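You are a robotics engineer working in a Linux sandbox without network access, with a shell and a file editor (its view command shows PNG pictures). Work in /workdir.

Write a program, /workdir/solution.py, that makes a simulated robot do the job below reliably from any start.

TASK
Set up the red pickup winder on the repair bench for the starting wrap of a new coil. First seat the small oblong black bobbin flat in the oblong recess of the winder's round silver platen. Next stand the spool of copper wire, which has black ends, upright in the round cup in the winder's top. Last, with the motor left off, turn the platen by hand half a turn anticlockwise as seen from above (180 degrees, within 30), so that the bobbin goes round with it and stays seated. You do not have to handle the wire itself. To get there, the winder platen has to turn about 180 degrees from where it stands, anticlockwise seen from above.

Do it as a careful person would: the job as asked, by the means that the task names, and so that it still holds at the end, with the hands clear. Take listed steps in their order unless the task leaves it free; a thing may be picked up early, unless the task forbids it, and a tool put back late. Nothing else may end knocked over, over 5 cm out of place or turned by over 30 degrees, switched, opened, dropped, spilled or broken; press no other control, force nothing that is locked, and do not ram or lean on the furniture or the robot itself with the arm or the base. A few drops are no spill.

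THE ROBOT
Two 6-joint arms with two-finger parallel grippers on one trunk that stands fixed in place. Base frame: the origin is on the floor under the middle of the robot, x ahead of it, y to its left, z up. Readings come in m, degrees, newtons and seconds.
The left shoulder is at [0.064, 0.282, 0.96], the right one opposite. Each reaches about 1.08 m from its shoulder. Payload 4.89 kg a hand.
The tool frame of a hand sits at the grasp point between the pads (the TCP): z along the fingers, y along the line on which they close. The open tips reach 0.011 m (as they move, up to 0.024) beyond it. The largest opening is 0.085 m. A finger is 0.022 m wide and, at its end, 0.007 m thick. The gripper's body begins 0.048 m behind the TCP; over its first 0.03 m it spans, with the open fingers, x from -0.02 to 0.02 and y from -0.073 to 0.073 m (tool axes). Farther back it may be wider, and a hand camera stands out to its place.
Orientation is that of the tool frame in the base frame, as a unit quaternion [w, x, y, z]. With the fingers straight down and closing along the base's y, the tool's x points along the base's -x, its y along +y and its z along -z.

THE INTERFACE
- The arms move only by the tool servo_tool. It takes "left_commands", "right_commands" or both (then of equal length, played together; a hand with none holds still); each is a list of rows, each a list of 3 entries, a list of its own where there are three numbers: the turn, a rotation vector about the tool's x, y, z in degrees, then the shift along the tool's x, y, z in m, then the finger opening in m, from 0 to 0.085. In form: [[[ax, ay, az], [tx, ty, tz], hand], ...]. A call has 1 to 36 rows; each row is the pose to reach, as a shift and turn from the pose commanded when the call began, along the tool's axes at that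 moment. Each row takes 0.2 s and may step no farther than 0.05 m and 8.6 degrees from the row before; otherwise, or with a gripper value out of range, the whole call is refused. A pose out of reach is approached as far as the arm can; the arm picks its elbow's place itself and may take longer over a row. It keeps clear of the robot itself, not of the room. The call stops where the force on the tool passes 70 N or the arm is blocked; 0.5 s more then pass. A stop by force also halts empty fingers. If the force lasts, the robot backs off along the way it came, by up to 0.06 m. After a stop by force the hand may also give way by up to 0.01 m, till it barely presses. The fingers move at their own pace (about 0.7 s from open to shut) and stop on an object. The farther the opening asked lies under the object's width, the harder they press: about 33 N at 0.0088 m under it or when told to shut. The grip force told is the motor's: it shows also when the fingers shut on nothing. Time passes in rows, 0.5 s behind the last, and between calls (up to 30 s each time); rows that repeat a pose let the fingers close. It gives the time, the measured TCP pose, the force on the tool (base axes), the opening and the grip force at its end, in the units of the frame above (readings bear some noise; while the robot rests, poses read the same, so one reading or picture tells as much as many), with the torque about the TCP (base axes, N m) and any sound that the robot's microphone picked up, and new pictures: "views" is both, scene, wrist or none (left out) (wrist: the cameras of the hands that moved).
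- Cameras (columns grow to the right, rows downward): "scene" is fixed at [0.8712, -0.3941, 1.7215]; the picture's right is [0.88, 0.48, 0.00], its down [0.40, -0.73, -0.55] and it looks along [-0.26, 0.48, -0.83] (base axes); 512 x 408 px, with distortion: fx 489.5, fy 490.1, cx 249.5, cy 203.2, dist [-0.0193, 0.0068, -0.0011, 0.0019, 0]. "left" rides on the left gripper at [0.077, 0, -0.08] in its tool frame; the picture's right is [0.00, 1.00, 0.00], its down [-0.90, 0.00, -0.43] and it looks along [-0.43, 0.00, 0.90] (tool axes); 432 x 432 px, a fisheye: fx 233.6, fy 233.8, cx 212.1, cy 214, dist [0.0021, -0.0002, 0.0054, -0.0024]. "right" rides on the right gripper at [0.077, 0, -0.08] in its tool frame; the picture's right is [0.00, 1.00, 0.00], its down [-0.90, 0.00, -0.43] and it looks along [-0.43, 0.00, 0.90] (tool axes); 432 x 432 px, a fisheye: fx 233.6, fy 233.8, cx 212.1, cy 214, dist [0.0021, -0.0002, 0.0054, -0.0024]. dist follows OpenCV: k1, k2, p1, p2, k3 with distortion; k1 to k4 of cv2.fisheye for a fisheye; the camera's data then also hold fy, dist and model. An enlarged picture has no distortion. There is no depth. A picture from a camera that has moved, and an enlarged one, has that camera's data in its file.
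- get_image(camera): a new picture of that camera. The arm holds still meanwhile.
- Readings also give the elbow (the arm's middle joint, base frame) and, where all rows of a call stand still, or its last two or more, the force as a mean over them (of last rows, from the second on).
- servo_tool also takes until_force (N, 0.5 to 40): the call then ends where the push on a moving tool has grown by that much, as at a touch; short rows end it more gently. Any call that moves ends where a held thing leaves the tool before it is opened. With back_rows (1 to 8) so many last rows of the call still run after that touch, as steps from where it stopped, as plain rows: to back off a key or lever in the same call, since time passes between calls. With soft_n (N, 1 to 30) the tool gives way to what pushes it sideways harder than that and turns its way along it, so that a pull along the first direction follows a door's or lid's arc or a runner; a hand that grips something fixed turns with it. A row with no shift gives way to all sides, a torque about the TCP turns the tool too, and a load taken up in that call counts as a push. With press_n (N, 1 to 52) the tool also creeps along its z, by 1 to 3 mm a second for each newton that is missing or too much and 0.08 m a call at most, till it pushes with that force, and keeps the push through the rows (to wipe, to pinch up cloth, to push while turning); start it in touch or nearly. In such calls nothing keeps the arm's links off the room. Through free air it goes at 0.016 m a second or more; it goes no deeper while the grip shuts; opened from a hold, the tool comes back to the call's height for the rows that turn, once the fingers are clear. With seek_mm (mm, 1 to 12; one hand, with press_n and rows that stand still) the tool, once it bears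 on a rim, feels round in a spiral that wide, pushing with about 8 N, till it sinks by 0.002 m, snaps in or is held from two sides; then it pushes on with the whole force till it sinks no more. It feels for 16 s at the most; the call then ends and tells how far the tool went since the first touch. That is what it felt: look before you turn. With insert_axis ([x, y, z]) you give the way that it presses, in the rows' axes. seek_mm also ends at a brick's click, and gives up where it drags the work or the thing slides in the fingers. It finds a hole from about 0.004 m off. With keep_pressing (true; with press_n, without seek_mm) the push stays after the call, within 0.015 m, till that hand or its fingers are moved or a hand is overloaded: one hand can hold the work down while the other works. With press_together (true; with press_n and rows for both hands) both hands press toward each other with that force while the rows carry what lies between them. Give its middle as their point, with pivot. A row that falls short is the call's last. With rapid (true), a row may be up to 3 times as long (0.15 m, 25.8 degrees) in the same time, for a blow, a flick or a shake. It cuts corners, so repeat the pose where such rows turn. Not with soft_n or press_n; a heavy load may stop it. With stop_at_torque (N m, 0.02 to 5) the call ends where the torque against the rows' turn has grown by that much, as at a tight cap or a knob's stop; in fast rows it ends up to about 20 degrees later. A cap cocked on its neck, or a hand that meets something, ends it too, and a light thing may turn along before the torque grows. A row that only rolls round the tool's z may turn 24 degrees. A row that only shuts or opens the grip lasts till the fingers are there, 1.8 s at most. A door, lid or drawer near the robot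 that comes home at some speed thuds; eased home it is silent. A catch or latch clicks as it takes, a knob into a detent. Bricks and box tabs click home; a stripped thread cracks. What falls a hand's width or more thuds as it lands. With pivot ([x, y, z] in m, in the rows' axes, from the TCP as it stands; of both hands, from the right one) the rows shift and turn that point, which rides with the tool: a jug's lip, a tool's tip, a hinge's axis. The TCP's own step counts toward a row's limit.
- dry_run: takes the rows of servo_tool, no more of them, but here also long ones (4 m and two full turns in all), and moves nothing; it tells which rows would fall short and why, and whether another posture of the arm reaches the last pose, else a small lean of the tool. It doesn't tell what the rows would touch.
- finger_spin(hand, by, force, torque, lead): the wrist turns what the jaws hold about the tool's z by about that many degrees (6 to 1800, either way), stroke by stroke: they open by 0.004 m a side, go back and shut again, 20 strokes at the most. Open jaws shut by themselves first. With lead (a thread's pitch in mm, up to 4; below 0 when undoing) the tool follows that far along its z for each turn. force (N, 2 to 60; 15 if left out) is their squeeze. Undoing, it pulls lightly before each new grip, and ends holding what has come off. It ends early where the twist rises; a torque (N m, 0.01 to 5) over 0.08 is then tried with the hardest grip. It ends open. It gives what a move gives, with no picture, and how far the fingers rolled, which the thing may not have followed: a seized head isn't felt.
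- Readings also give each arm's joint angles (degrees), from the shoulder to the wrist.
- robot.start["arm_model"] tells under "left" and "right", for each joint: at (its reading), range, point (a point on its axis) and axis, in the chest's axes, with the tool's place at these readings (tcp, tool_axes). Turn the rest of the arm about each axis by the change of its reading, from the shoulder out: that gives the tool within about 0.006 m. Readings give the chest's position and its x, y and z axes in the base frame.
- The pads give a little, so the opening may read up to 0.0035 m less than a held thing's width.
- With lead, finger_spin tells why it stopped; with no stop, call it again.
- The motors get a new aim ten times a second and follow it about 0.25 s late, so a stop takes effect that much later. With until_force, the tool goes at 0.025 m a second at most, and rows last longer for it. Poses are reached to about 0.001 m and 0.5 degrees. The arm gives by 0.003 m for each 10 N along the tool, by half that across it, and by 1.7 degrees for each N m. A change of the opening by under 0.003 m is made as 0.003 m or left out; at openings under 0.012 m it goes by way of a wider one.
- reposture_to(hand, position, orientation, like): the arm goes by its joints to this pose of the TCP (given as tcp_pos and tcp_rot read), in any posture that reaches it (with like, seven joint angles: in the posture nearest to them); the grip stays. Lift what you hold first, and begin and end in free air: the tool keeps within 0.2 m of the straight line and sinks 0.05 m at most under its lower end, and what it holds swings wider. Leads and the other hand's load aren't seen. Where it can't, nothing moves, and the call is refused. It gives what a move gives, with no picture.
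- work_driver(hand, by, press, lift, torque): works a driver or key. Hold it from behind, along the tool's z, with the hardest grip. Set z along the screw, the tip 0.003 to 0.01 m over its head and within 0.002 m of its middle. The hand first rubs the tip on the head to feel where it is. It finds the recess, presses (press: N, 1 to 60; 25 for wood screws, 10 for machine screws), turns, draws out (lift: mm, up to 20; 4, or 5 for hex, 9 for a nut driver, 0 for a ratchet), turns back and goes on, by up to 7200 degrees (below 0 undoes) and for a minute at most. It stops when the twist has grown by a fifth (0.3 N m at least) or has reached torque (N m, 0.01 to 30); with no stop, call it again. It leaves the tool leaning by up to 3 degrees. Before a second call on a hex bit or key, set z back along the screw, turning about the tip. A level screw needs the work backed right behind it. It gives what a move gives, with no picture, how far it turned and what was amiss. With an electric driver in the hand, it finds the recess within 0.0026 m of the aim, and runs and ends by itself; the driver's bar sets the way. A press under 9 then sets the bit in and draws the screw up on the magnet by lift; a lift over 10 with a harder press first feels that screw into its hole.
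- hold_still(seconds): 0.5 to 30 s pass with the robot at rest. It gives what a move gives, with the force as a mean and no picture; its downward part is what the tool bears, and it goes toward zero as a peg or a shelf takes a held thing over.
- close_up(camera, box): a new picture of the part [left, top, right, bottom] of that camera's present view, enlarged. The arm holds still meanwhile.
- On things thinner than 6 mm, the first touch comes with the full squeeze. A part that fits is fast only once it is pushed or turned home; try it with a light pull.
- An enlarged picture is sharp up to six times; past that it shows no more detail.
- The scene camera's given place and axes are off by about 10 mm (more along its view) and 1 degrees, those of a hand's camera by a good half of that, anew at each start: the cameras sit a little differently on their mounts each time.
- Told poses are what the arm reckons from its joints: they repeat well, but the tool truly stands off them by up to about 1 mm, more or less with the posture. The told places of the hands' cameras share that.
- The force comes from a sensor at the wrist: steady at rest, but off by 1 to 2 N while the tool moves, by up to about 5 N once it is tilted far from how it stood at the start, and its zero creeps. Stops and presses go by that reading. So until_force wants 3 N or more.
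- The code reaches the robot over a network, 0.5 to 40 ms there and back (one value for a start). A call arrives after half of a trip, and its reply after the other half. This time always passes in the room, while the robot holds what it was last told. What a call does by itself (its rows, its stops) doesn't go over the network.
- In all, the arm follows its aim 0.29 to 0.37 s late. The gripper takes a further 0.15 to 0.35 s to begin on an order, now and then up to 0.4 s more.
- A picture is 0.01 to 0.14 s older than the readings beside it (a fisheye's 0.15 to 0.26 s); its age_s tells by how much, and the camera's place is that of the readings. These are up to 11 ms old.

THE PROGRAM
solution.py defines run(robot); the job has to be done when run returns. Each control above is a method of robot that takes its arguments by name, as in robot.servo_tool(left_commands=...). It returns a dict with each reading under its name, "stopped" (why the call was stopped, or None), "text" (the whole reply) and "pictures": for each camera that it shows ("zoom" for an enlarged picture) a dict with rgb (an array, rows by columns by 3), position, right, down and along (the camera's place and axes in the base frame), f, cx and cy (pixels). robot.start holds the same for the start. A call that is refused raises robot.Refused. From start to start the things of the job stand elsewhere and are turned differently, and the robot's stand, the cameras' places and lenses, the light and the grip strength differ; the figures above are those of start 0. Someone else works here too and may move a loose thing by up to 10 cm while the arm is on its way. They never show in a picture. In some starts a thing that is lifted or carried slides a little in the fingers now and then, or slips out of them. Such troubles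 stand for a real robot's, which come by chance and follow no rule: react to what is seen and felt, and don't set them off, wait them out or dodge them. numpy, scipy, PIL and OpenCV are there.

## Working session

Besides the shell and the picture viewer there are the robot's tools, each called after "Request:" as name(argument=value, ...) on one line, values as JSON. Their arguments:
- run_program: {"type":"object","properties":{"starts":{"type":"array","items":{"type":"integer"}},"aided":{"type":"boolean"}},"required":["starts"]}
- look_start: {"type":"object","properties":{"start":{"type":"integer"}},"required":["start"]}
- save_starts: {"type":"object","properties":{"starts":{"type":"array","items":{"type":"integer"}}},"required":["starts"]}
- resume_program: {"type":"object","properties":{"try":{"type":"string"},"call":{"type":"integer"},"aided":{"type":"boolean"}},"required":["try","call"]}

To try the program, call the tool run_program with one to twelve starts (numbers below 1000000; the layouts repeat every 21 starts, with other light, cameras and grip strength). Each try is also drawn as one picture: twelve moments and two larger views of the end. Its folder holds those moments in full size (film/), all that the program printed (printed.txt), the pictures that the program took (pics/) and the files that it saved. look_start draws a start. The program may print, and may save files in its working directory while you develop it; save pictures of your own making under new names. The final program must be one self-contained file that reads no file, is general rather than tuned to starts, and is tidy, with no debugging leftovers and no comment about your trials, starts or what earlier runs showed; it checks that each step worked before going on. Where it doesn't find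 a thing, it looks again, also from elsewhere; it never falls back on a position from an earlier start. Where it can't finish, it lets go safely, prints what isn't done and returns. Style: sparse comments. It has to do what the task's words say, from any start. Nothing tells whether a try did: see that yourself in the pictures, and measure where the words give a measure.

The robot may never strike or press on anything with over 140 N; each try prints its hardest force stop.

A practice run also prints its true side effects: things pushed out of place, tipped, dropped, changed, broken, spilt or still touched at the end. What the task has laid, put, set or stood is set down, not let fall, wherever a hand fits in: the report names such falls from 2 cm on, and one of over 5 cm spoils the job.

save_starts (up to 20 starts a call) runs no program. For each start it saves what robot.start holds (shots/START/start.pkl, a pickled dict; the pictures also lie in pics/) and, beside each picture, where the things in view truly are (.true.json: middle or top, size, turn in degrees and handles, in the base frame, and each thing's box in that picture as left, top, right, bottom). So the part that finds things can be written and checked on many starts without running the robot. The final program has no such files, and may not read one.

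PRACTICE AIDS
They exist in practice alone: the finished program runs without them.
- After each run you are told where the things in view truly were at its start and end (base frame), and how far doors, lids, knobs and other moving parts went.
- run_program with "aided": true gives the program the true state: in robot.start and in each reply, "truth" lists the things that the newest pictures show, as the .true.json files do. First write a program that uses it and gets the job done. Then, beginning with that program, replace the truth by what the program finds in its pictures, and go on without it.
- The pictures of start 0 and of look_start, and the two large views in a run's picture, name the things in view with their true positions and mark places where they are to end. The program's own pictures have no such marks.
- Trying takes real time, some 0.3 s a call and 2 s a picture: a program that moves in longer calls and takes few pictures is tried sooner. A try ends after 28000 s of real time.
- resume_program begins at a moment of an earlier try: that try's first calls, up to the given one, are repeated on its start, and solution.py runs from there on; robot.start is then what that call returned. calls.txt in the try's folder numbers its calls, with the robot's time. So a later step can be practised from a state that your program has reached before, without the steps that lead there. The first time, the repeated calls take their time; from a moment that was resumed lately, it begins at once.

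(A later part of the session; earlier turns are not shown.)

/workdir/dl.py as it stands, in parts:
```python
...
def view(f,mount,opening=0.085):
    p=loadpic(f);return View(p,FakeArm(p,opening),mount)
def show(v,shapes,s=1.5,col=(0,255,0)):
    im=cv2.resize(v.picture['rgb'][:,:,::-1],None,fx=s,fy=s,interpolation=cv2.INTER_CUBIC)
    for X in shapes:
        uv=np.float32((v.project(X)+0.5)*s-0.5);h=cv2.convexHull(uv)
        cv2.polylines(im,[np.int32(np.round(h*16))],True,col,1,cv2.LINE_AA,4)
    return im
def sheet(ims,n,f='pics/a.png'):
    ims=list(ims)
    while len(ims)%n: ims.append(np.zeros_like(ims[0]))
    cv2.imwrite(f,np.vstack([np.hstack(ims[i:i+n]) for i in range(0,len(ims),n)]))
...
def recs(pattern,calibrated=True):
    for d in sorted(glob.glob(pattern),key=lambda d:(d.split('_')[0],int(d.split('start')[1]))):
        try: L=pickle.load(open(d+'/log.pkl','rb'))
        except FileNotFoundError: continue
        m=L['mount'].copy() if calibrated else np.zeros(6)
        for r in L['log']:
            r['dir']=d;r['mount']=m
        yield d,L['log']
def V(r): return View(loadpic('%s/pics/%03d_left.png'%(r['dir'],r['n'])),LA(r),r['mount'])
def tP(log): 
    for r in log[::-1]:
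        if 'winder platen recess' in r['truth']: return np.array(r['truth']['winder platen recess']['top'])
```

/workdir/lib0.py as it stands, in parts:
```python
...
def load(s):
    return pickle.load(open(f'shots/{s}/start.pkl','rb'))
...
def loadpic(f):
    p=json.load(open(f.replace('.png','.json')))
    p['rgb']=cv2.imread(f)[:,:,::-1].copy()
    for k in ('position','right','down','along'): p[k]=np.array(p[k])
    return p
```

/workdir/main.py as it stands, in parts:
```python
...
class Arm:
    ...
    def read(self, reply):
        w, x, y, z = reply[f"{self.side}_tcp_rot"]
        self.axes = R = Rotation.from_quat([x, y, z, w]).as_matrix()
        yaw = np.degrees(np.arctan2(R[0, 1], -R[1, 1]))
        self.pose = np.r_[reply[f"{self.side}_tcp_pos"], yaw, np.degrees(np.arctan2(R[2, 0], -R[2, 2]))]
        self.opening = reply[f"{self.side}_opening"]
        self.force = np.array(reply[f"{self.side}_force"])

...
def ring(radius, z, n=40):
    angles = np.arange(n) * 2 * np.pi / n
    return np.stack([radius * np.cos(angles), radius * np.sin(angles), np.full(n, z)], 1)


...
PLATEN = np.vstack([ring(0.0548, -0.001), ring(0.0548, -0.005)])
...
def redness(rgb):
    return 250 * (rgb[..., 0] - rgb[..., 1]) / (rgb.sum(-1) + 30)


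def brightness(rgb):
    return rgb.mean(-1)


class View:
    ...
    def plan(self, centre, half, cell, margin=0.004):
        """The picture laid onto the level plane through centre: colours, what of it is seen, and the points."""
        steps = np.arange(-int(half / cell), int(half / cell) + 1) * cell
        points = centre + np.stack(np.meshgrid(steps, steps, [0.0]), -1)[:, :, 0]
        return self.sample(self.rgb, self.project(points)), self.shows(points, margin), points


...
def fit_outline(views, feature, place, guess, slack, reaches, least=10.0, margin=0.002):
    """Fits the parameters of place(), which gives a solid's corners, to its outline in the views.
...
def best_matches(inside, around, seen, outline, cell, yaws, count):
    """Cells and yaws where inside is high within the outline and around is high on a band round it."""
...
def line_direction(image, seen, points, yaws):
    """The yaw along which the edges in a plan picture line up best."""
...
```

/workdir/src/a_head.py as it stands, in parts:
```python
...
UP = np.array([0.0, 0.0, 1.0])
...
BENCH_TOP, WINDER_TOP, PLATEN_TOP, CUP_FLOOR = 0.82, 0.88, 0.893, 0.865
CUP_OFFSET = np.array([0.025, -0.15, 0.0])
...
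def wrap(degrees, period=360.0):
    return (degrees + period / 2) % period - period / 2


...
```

View /workdir/pics/a.png

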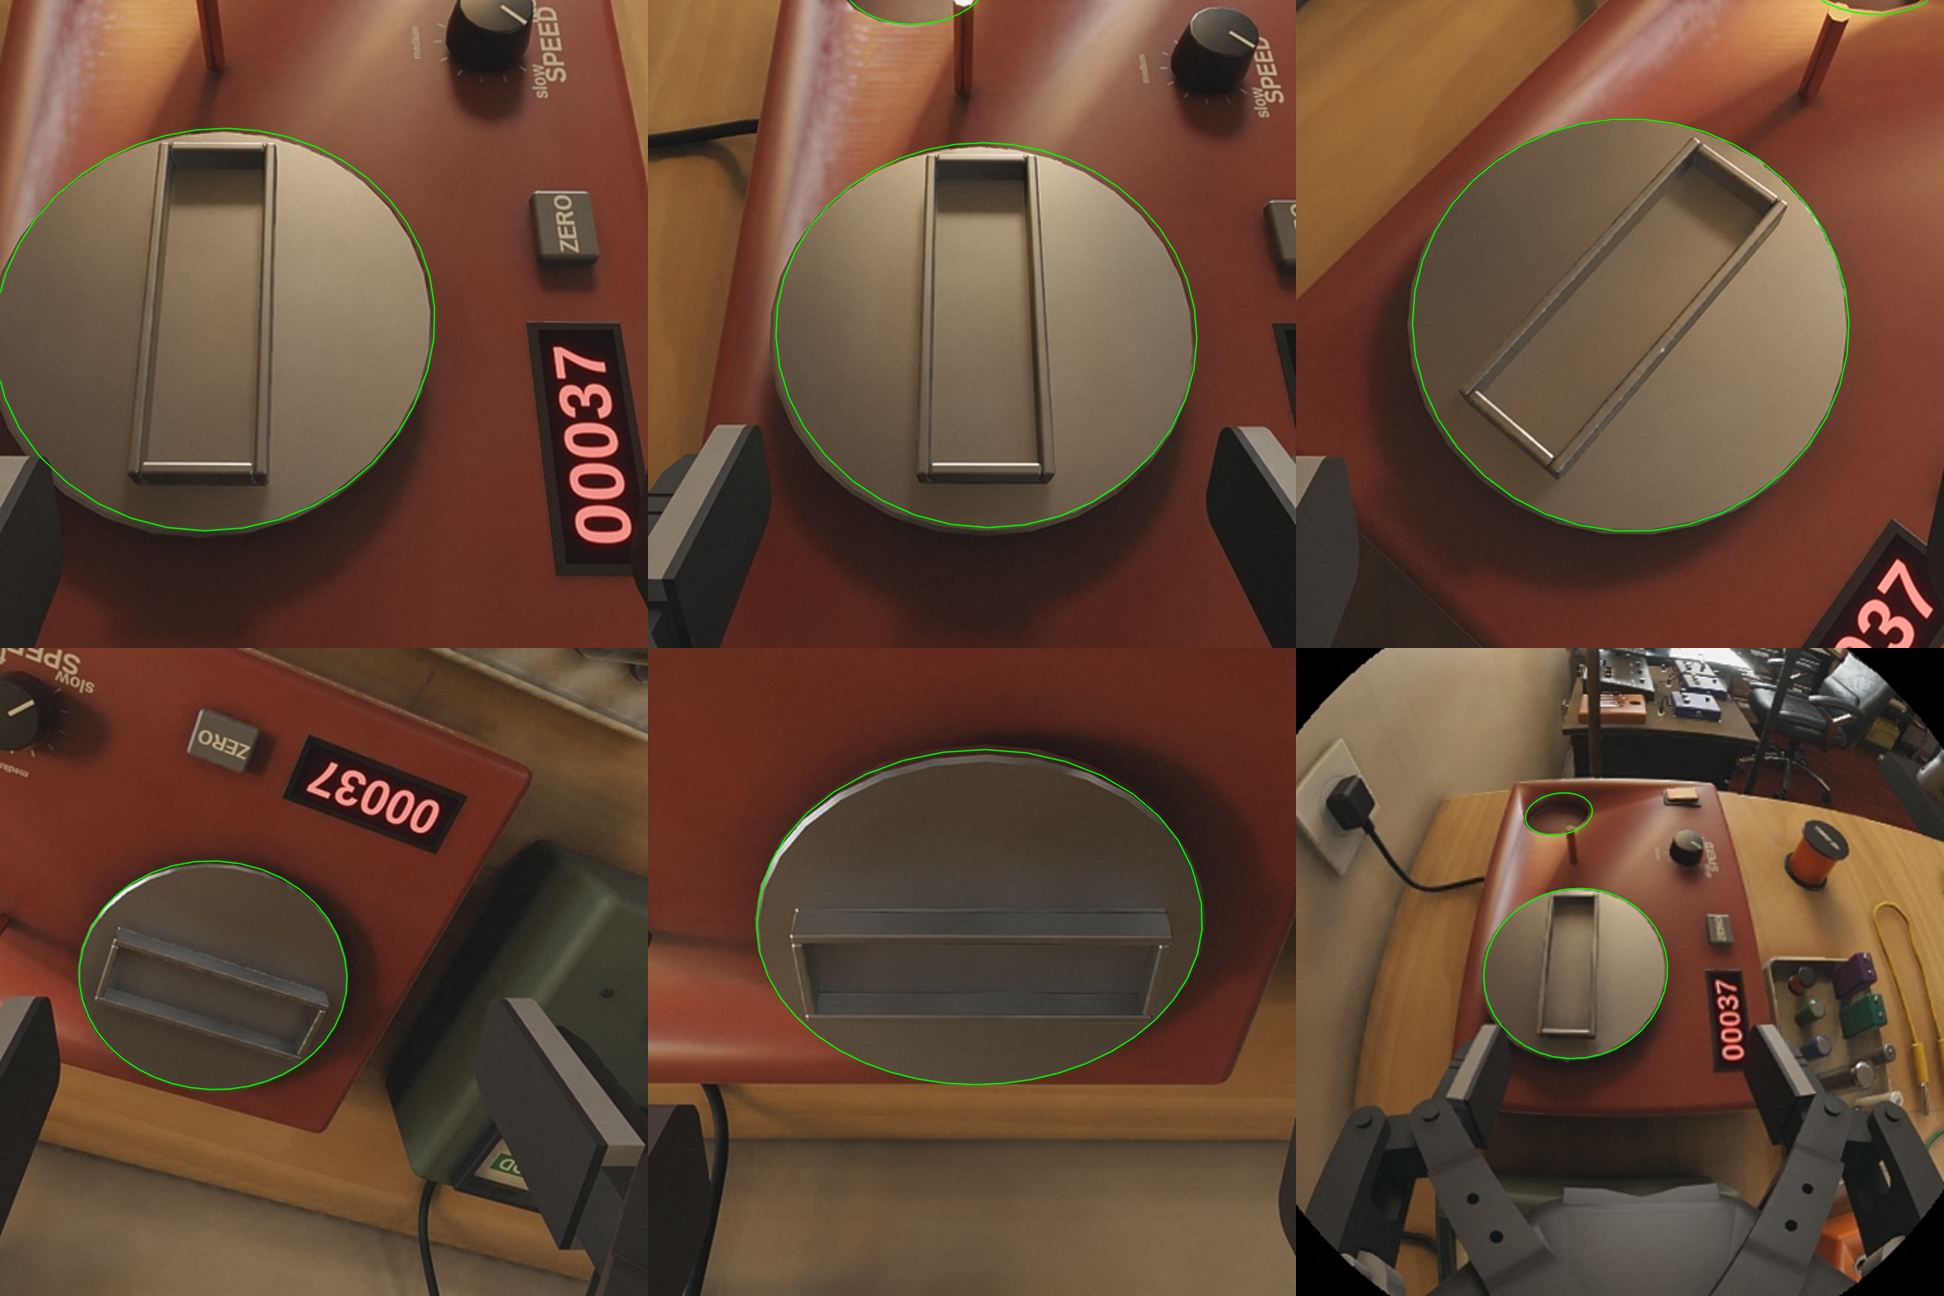

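View /workdir/pics/b.png

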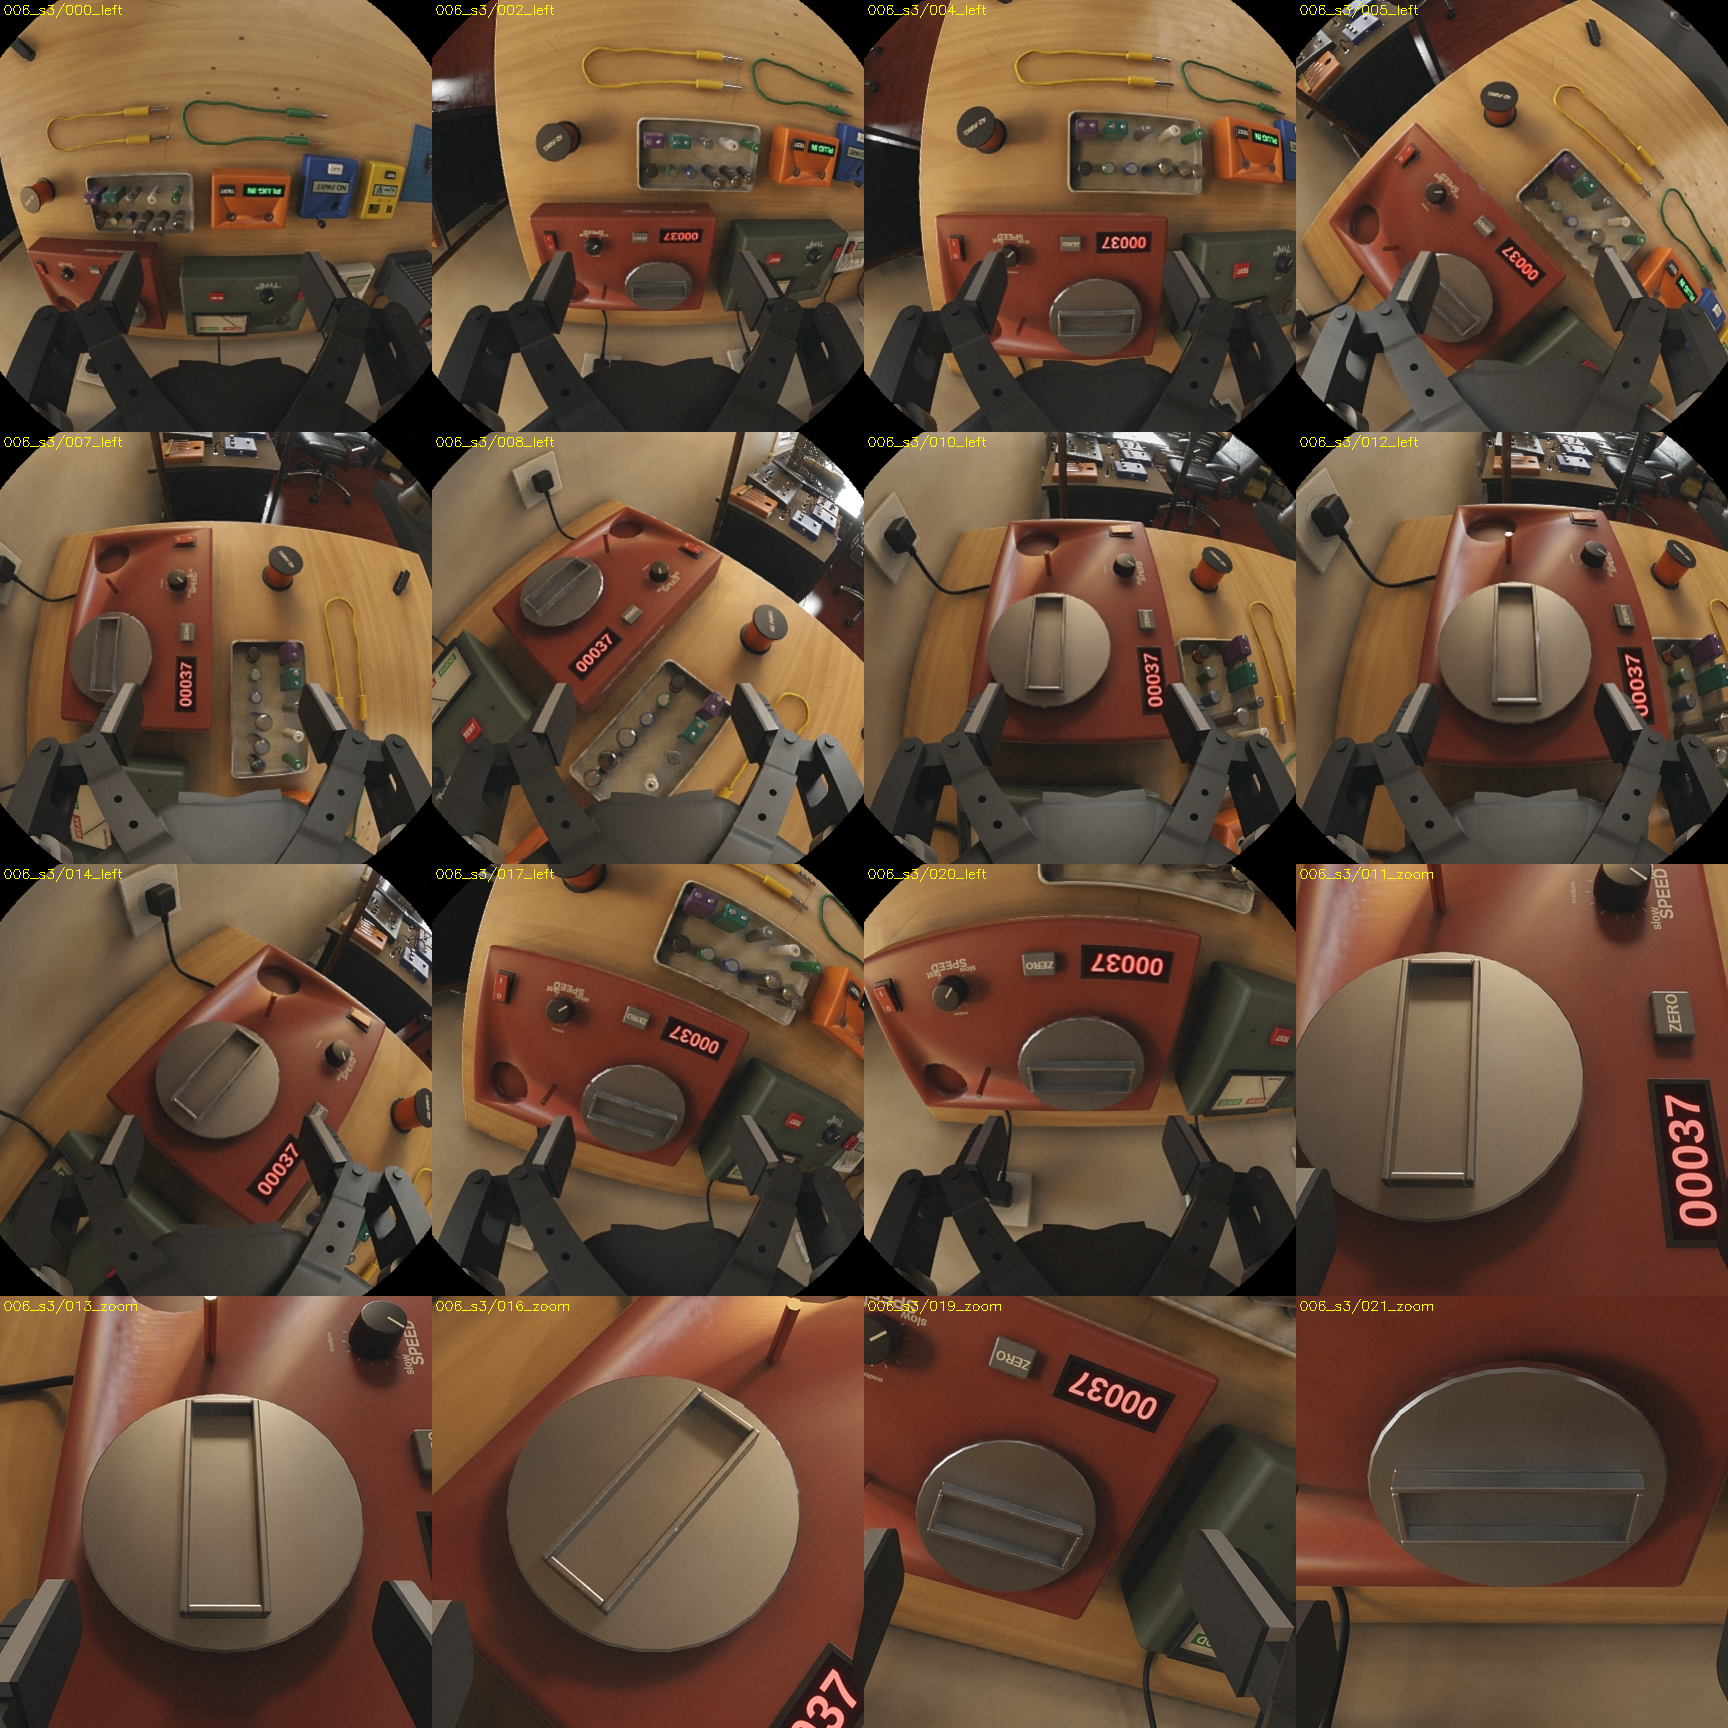

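```bash
cd /workdir; ls runs/010_start1/pics | grep png | tr '\n' ' '; head -8 runs/010_start1/calls.txt | cut -c1-150; python3 -c "
import pickle;print([(r['n'],r['tag']) for r in pickle.load(open('runs/010_start1/log.pkl','rb'))['log']])"
```

```text
000_left.png 000_right.png 000_scene.png 004_left.png 006_left.png 009_left.png 011_left.png 014_left.png 016_left.png 019_left.png 021_left.png 024_left.png 028_left.png 031_left.png 033_left.png 036_left.png 038_left.png 040_left.png 043_left.png 045_left.png 047_left.png 050_left.png 055_left.png 059_left.png 062_left.png 064_left.png 067_left.png 069_left.png 071_left.png 074_left.png 076_left.png 078_left.png 081_left.png 085_left.png 097_left.png 108_left.png 1 3.1 s servo_tool
2 5.9 s servo_tool
3 6.0 s get_image
4 8.1 s servo_tool
5 8.1 s get_image
6 12.0 s servo_tool
7 12.0 s get_image
8 15.5 s servo_tool
[(3, 'survey0'), (5, 'survey1'), (7, 'calib'), (9, 'calib'), (11, 'calib'), (13, 'calib'), (15, 'calib'), (17, 'cup'), (19, 'platen'), (22, 'find'), (24, 'hover pickup bobbin'), (26, 'low pickup bobbin'), (28, 'around pickup bobbin'), (30, 'shut pickup bobbin'), (32, 'lifted pickup bobbin'), (34, 'carried pickup bobbin'), (36, 'over pickup bobbin'), (38, 'over pickup bobbin'), (40, 'down pickup bobbin'), (44, 'placed pickup bobbin'), (47, 'find'), (49, 'hover copper wire spool'), (51, 'low copper wire spool'), (53, 'around copper wire spool'), (55, 'shut copper wire spool'), (57, 'lifted copper wire spool'), (59, 'carried copper wire spool'), (61, 'over copper wire spool'), (63, 'over copper wire spool'), (65, 'down copper wire spool'), (69, 'placed copper wire spool'), (78, 'turned'), (87, 'turned')]
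```

```bash
cd /workdir; python3 - <<'EOF'
s=open('dl.py').read()
s=s.replace("""        for r in L['log']:
            r['dir']=d;r['mount']=m""","""        for r,f in zip(L['log'],sorted(glob.glob(d+'/pics/*_left.png'))[1:]):
            r['dir']=d;r['mount']=m;r['file']=f""").replace("loadpic('%s/pics/%03d_left.png'%(r['dir'],r['n']))","loadpic(r['file'])")
open('dl.py','w').write(s)
EOF
python3 - <<'EOF'
from dl import *
for tag,f in (('survey0','a'),('cup','b')):
    ims=[]
    for d,log in recs('runs/01[01]_*'):
        r=[r for r in log if r['tag']==tag][0];ims.append(show(V(r),[],1.0))
    sheet(ims[:12],4,f'pics/{f}.png')
EOF
```

```text
(no output)
```

View /workdir/pics/a.png

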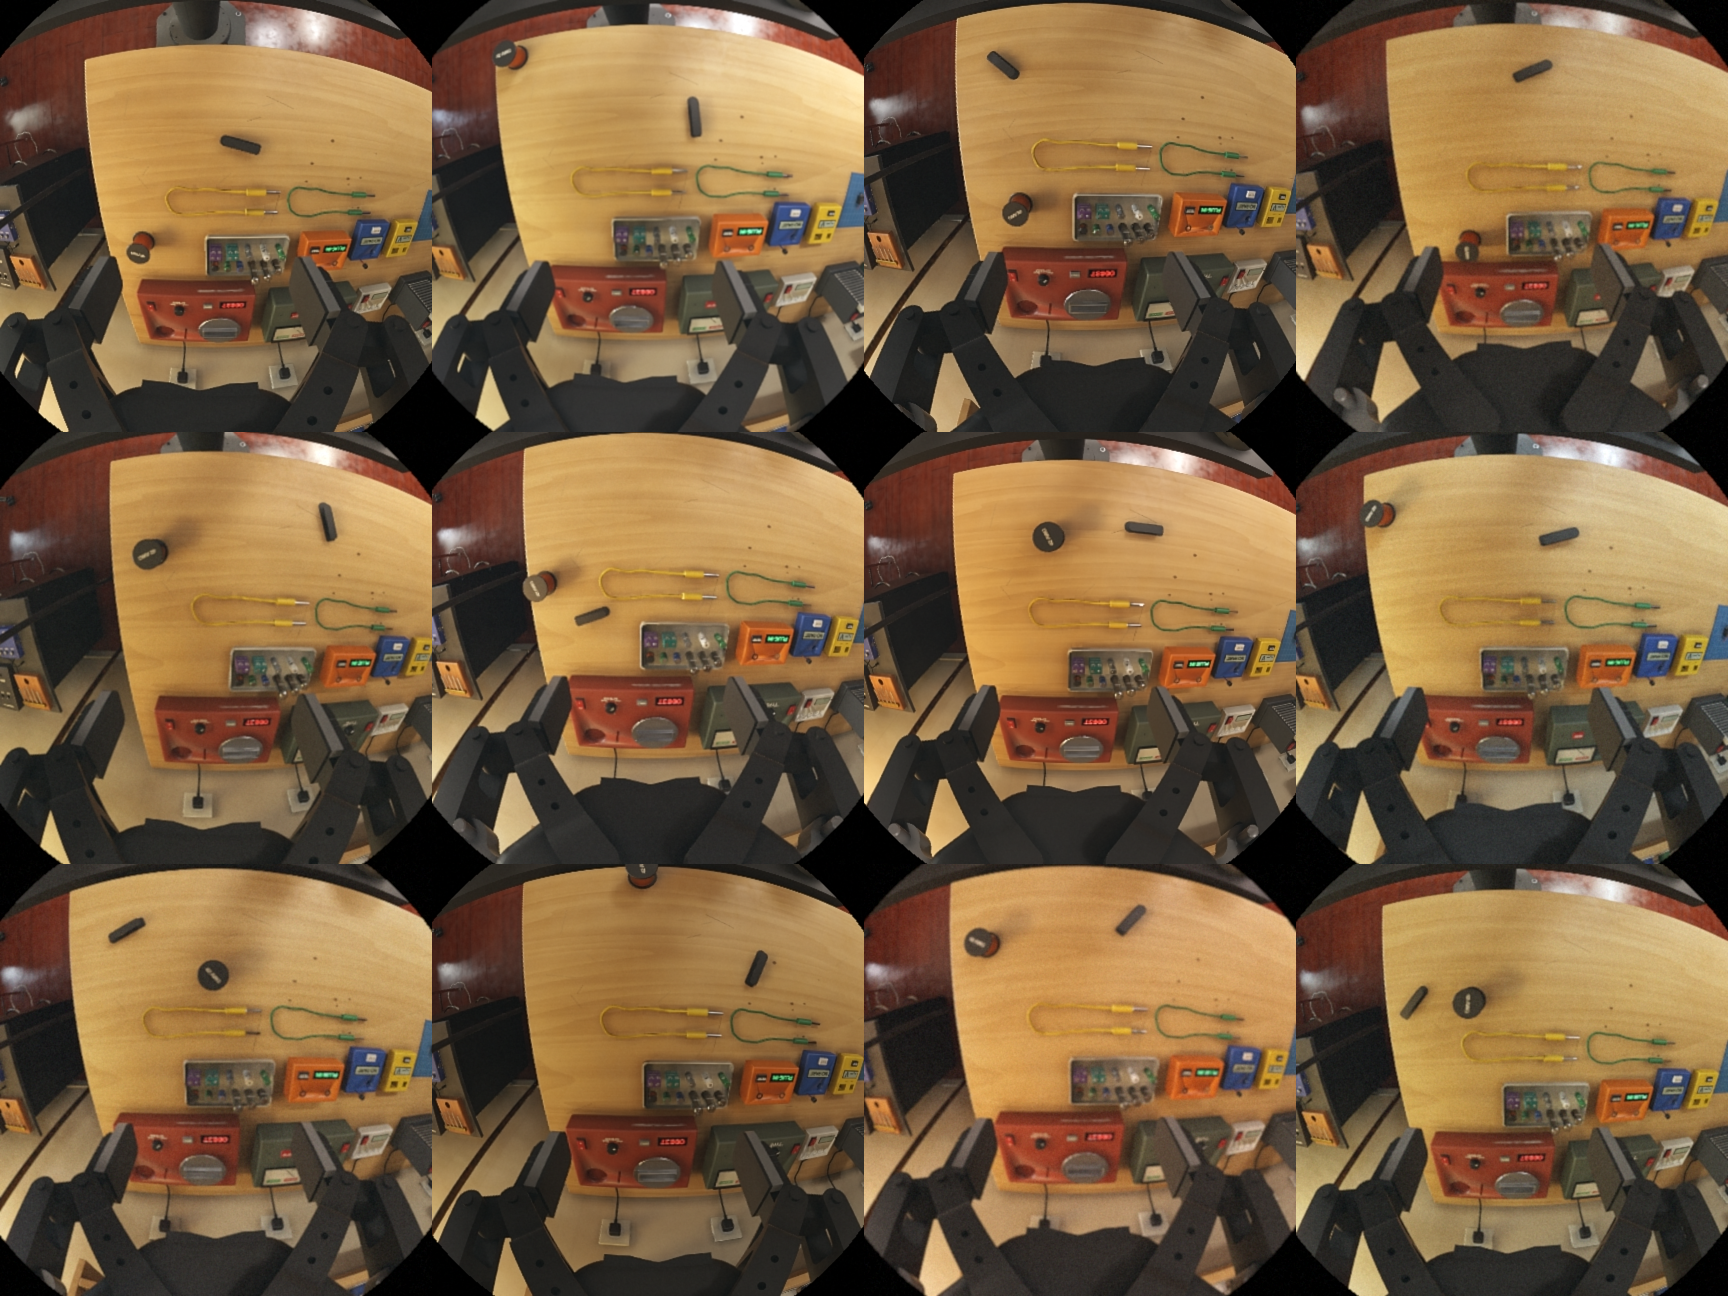

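View /workdir/pics/b.png

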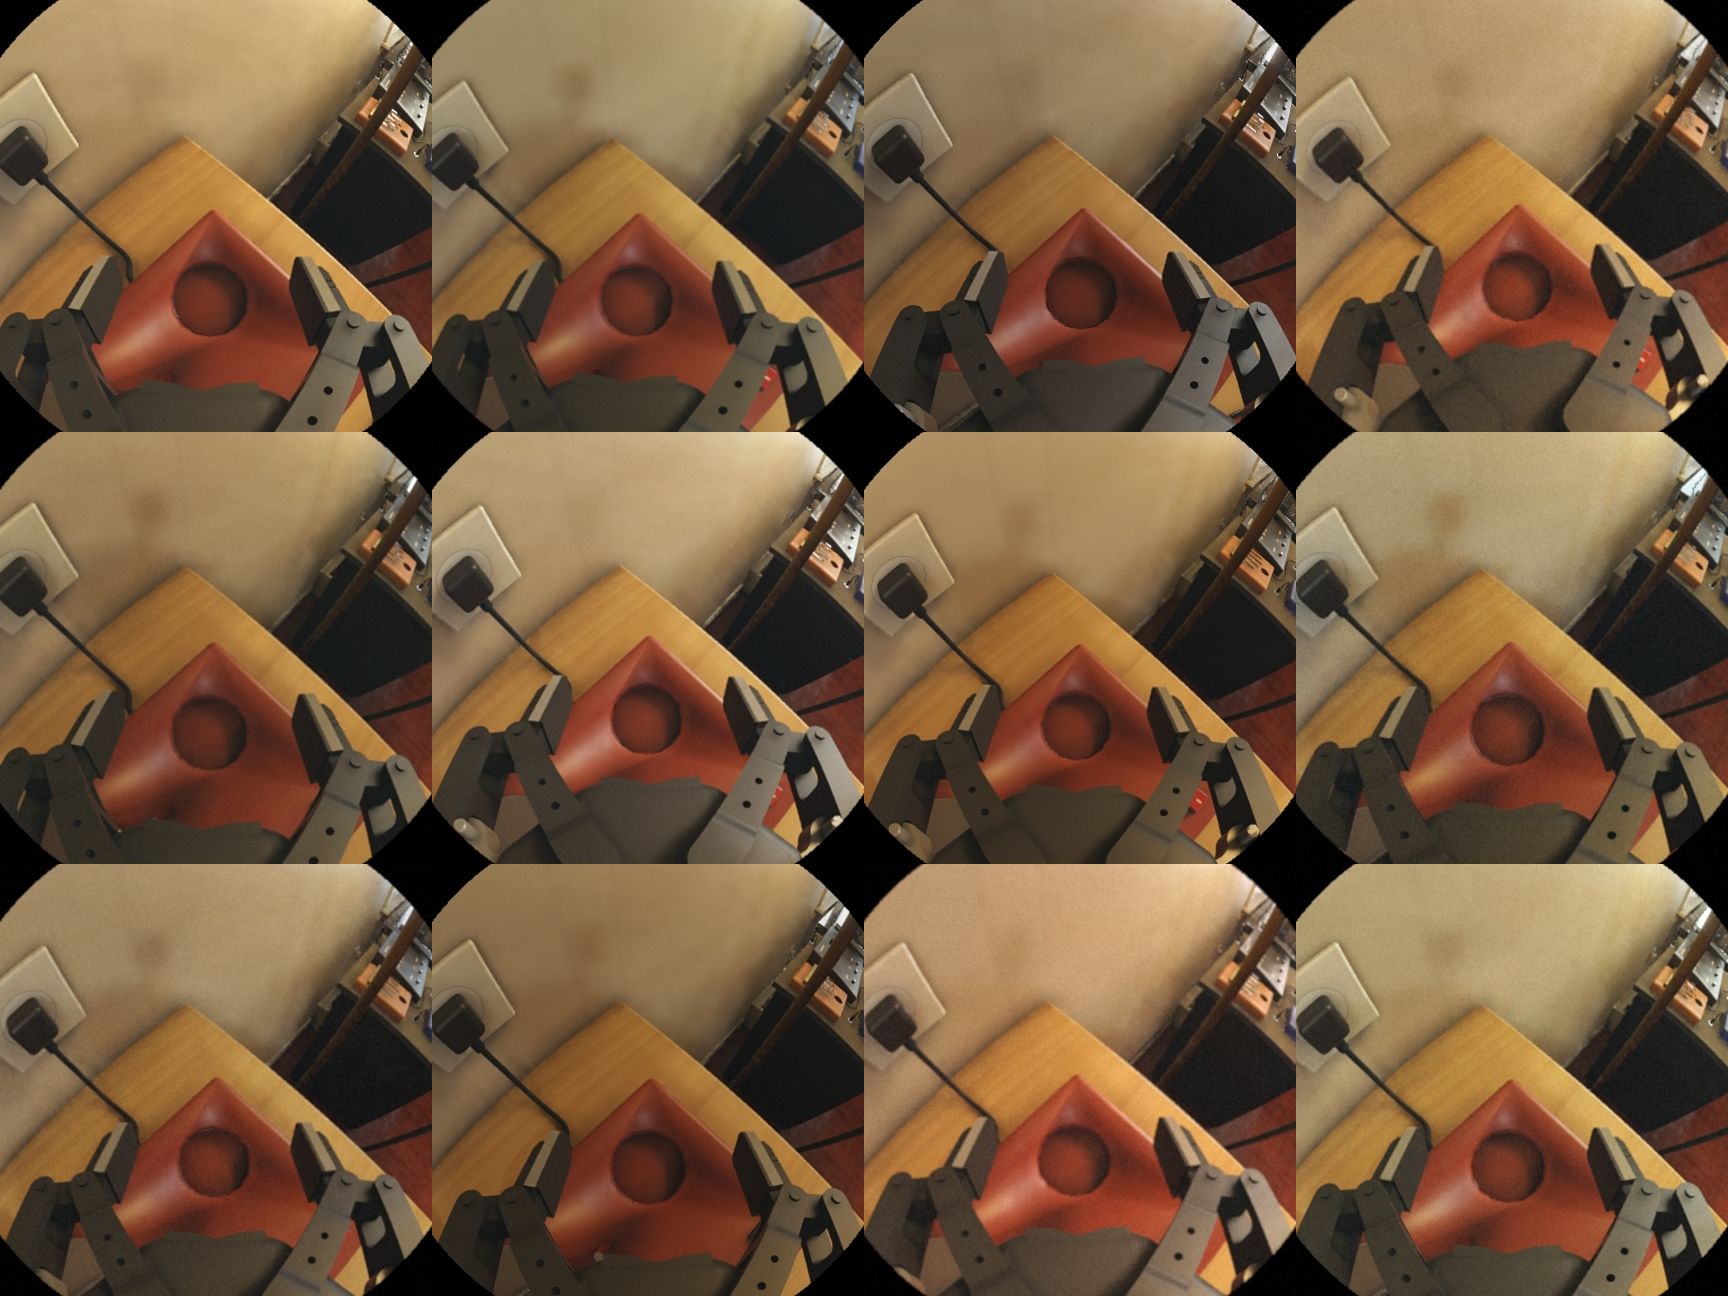

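```bash
cd /workdir; cat > src/d_find.py <<'EOF'


def ramp(values, low, high):
    return np.clip((values - low) / (high - low), 0, 1)


def find_platen(view):
    """The centre of a grey disc on a red top, or None."""
    rgb, seen, points = view.plan(np.array([0.85, 0.05, PLATEN_TOP]), 0.45, 0.003)
    red = ramp(redness(rgb), 35, 70)
    for cell, _, score in best_matches(1 - red, red, seen, ring(0.055, 0), 0.003, [0], 3):
        centre, share = fit_platen([view], points[cell], (0.012, 0.006, 0.004))
        if score > 0.3 and share > 0.6:
            return centre
    return None


def fit_platen(views, guess, reaches):
    place = lambda x: PLATEN + [*x, PLATEN_TOP]
    x, share = fit_outline(views, redness, place, guess[:2], [0.02] * 2, reaches)
    return np.r_[x, PLATEN_TOP], share


def fit_cup(view, guess):
    place = lambda x: ring(0.029, WINDER_TOP) + [*x, 0]
    x, share = fit_outline([view], paleness, place, guess[:2], [0.01] * 2, (0.008, 0.003, 0.002), least=3)
    return np.r_[x, CUP_FLOOR], share


def winder_yaw(view, platen):
    rgb, seen, points = view.plan(np.r_[platen[:2] - [0.025, 0.055], WINDER_TOP], 0.17, 0.001)
    return line_direction(redness(rgb), seen, points, np.arange(60, 120, 1.5)) - 90


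def recess_yaw(view, platen):
    rgb, seen, points = view.plan(platen + 0.009 * UP, 0.05, 0.0005)
    seen &= np.linalg.norm(points - platen, axis=2) < 0.045
    return line_direction(brightness(rgb), seen, points, np.arange(0, 180, 1.5))
EOF
cat src/a_head.py src/b_arm.py src/c_see.py src/d_find.py > main.py
cat > t1.py <<'EOF'
from dl import *
import time
for d,log in recs('runs/01[01]_*'):
    P=tP(log);m=log[0]['mount'].copy();log[0]['mount'][:]=0
    o=[]
    for r in log[:2]:
        v=V(r);c=find_platen(v);o.append(None if c is None else ((c-P)[:2]*1000).round(0)); o.append(round(winder_yaw(v,P),1))
    log[0]['mount'][:]=m
    o.append([round(float(winder_yaw(V(r),P)),1) for r in log[:7]])
    r=[r for r in log if r['tag']=='platen'][0];v=V(r)
    c,q=fit_platen([v],P+[0.004,-0.004,0],(0.008,0.003,0.0015));y=recess_yaw(v,c)
    r=[r for r in log if r['tag']=='cup'][0];C=P*[1,1,0]+CUP_OFFSET+[0,0,CUP_FLOOR];k,qk=fit_cup(V(r),C+[0.004,0.003,0])
    tu=[(round(float(wrap(recess_yaw(V(r),c)-r['truth']['winder platen']['now']-90,180)),1)) for r in log if r['tag']=='turned']
    print(d[-7:],*o,'| platen',((c-P)[:2]*1000).round(1),round(q,2),round(y,1),'cup',((k-C)[:2]*1000).round(1),round(qk,2),tu)
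EOF
python3 t1.py
```

```text
_start1 [-5. -5.] 0.4 [-8. -6.] 0.4 [0.1, 0.2, 0.4, 1.0, 0.4, 0.0, 0.1] | platen [0.8 0.7] 0.76 90.4 cup [-0.7 -2.1] 0.45 [0.1, 0.3]
_start2 [-4. -9.] 1.0 [ -2. -10.] 0.8 [0.1, 0.3, 0.2, 0.5, 0.2, 0.0, 0.3] | platen [-0.3  0.9] 0.46 90.5 cup [-2.3  1.6] 0.36 [0.1, 0.3]
_start3 [-9.  2.] -0.3 [-7.  3.] -0.1 [-0.3, 0.0, -0.1, 0.0, -0.2, -0.2, -0.2] | platen [0.2 0.3] 0.65 90.1 cup [ 1.  -0.6] 0.33 [-0.3, 0.1]
_start4 [-25.   5.] 0.9 [-18.   3.] 1.1 [-0.1, 0.1, 0.0, 0.1, -0.2, 0.1, 0.2] | platen [-1.1 -3.1] 0.58 90.2 cup [-1.3  0.5] 0.41 [0.1, 0.2]
_start5 [-8. -6.] -0.7 [-9. -4.] -0.7 [0.4, 0.4, 0.3, 0.3, 0.3, 0.2, 0.4] | platen [-1.5 -0.1] 0.51 90.6 cup [-2.   0.7] 0.38 [0.2, 0.4]
_start6 [-24.  -2.] -0.4 [-18.  -1.] -0.1 [-0.2, 0.4, 0.0, 0.2, -0.1, 0.0, 0.2] | platen [-1.6 -0.2] 0.57 90.2 cup [-1.5  3.2] 0.39 []
_start7 [-15. -13.] -0.3 [-10. -10.] -0.6 [-0.1, 0.3, 0.1, 0.3, 0.2, 0.0, 0.0] | platen [-1.8 -1.2] 0.54 90.2 cup [-2.5  2.3] 0.38 [0.1, 0.1]
_start8 [-9. -1.] -0.2 [-8. -2.] 0.3 [-0.4, 0.2, 0.2, 0.3, -1.3, 0.1, 0.2] | platen [-0.7  1.3] 0.63 90.4 cup [-1.5  2.2] 0.45 [0.1, 0.2]
_start9 [-3.  2.] 0.4 [-1.  1.] 0.4 [0.0, 0.0, -0.2, 0.2, 0.0, -0.1, 0.1] | platen [1.1 0. ] 0.81 90.2 cup [ 2.  -2.1] 0.32 [-0.1, 0.2]
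start10 [8. 5.] -0.6 [6. 5.] 0.0 [0.0, 0.4, 0.2, 0.3, 0.4, 0.2, 0.3] | platen [ 1.2 -1. ] 0.61 90.5 cup [-0.6 -0.1] 0.45 [0.1, 0.5]
start11 [-14.  -4.] 0.6 [-11.  -4.] 0.7 [-0.1, 0.1, -0.2, -0.1, -0.2, -0.1, 0.0] | platen [-1.   0.6] 0.67 90.3 cup [-1.9 -1.1] 0.44 [-0.1, 0.0]
start12 [ 3. -4.] 0.2 [ 2. -3.] 0.3 [0.1, 0.3, -0.2, 0.3, 0.1, 0.1, 0.1] | platen [-1.7  1.1] 0.51 90.4 cup [-2.4  2.3] 0.38 []
start13 [-6. -7.] -0.3 [-6. -6.] 0.0 [0.1, 0.3, 0.2, 0.3, 0.4, 0.1, 0.3] | platen [-0.7  1.5] 0.44 90.6 cup [-2.9  2.6] 0.43 [0.1, 0.5]
start14 [6. 8.] 0.4 [4. 8.] 0.6 [0.4, 0.5, 0.2, 0.3, 0.1, 0.1, 0.3] | platen [-1.1  1.9] 0.47 90.6 cup [-0.4  2.6] 0.36 []
```

```bash
cd /workdir; cat > t2.py <<'EOF'
from dl import *
import sys
def ortho(v,c,half=0.07,cell=0.00033):
    rgb,seen,pts=v.plan(c,half,cell);im=np.uint8(np.clip(rgb*1.3,0,255))[:,:,::-1].copy();return im,pts[0,0],cell
def circ(im,o,cell,c,r,col): cv2.circle(im,tuple(np.int32((c[:2]-o[:2])/cell*16)),int(r/cell*16),col,1,cv2.LINE_AA,4)
A=[];Bm=[]
for d,log in recs('runs/01[01]_*'):
    P=tP(log);C=P*[1,1,0]+CUP_OFFSET+[0,0,0.88]
    v=V([r for r in log if r['tag']=='platen'][0])
    out=[]
    for f in (redness,lambda c:-c[...,1],lambda c:c[...,0]-1.6*c[...,1]):
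        x,q=fit_outline([v],f,lambda x:ring(x[2],0.892)+[x[0],x[1],0],[*P[:2],0.055],[0.01]*3,(0.006,0.003,0.0015),least=6)
        out+=[((x-[*P[:2],0])*1000).round(1),round(q,2)]
    im,o,cell=ortho(v,P);circ(im,o,cell,x,x[2]+0.002,(0,255,0));A.append(im)
    v=V([r for r in log if r['tag']=='cup'][0])
    x,q=fit_outline([v],paleness,lambda x:ring(x[2],0.88)+[x[0],x[1],0],[*C[:2],0.029],[0.01]*3,(0.006,0.003,0.0015),least=3)
    im,o,cell=ortho(v,C);circ(im,o,cell,x,x[2]+0.002,(0,255,0));Bm.append(im)
    print(d[-7:],(log[0]['mount']*[1e3,1e3,1e3,57,57,57]).round(1),*out,'cup',((x-[*C[:2],0])*1000).round(1),round(q,2))
sheet(A[:8]+Bm[:8],4)
EOF
python3 t2.py
```

```text
_start1 [ 3.4  2.4  6.9 -0.1  0.2  0.1] [ 0.9  0.3 55.4] 0.95 [ 0.9  0.2 55. ] 0.9 [ 0.9  0.2 55.1] 0.94 cup [ 0.   0.2 26.9] 0.99
_start2 [ 6.3 -0.7 -0.  -0.   0.4  0.4] [-0.8  0.  55.9] 0.91 [-0.9  0.  55.3] 0.86 [-0.8  0.  55.5] 0.91 cup [-1.7 -0.4 27. ] 1.0
_start3 [-5.6  3.4 -2.5 -0.   0.3 -0.1] [ 0.7  0.8 55.5] 0.85 [ 0.6  0.8 55.1] 0.82 [ 0.6  0.8 55.2] 0.88 cup [ 0.2  1.3 27.1] 0.96
_start4 [-4.   5.3 -9.9 -0.4 -0.2  0.7] [-0.7 -1.4 56.2] 0.87 [-0.6 -1.4 55.7] 0.83 [-0.6 -1.4 55.8] 0.87 cup [-1.5 -1.3 27.4] 0.98
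_start5 [ 2.8  0.   7.6 -0.6 -0.2 -0.8] [-0.7 -0.9 55.8] 0.96 [-0.5 -0.9 55.4] 0.87 [-0.6 -0.9 55.5] 0.93 cup [-1.3 -1.4 27. ] 0.96
_start6 [-2.1  5.8 -7.5 -0.6  0.1 -0.3] [-1.2  1.  55.9] 0.89 [-1.2  1.  55.4] 0.81 [-1.2  1.1 55.6] 0.87 cup [-2.2  1.2 27.2] 0.96
_start7 [ -0.5   0.5 -10.9  -0.1   0.9  -0.6] [-1.7 -0.  55.8] 0.91 [-1.6 -0.1 55.4] 0.8 [-1.6 -0.1 55.5] 0.89 cup [-2.8  0.1 27.2] 0.98
_start8 [ 0.3  2.9  2.  -0.   0.1  0.1] [-0.6  0.4 55.6] 0.91 [-0.5  0.4 55.2] 0.87 [-0.5  0.4 55.3] 0.91 cup [-0.8  0.6 27.1] 1.0
_start9 [-0.1 -0.1 -2.9  0.1 -0.1  0.3] [ 1.2  0.2 55.2] 0.87 [ 1.2  0.3 54.7] 0.88 [ 1.2  0.2 54.8] 0.92 cup [ 1.   0.1 26.8] 0.99
start10 [-3.4 -2.6  4.8  0.2 -0.4 -0.3] [ 1.5 -0.6 55.3] 0.8 [ 1.5 -0.5 55. ] 0.86 [ 1.5 -0.6 55.1] 0.91 cup [ 0.8 -1.1 27. ] 0.99
start11 [-0.3  2.  -1.2 -0.3  0.6  0.4] [-0.7  1.3 55.5] 0.9 [-0.7  1.4 54.9] 0.88 [-0.7  1.4 55.1] 0.9 cup [-1.   1.1 26.8] 0.99
start12 [ 0.6 -0.8  1.2  0.5  0.2  0. ] [-2.   0.1 55.8] 0.9 [-1.9  0.1 55.4] 0.87 [-1.9  0.1 55.5] 0.91 cup [-2.6  0.  27.1] 1.0
start13 [ 6.2  1.3  0.4  0.1 -0.1 -0.2] [-1.4  1.  55.7] 0.91 [-1.4  1.  55.3] 0.87 [-1.3  1.  55.4] 0.91 cup [-2.5  0.8 27.1] 0.99
start14 [-4.1 -3.9  6.2  0.  -0.3  0.1] [-0.3  0.8 55.9] 0.93 [-0.3  0.9 55.4] 0.89 [-0.3  0.9 55.6] 0.93 cup [-0.7  0.5 27.3] 0.98
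```

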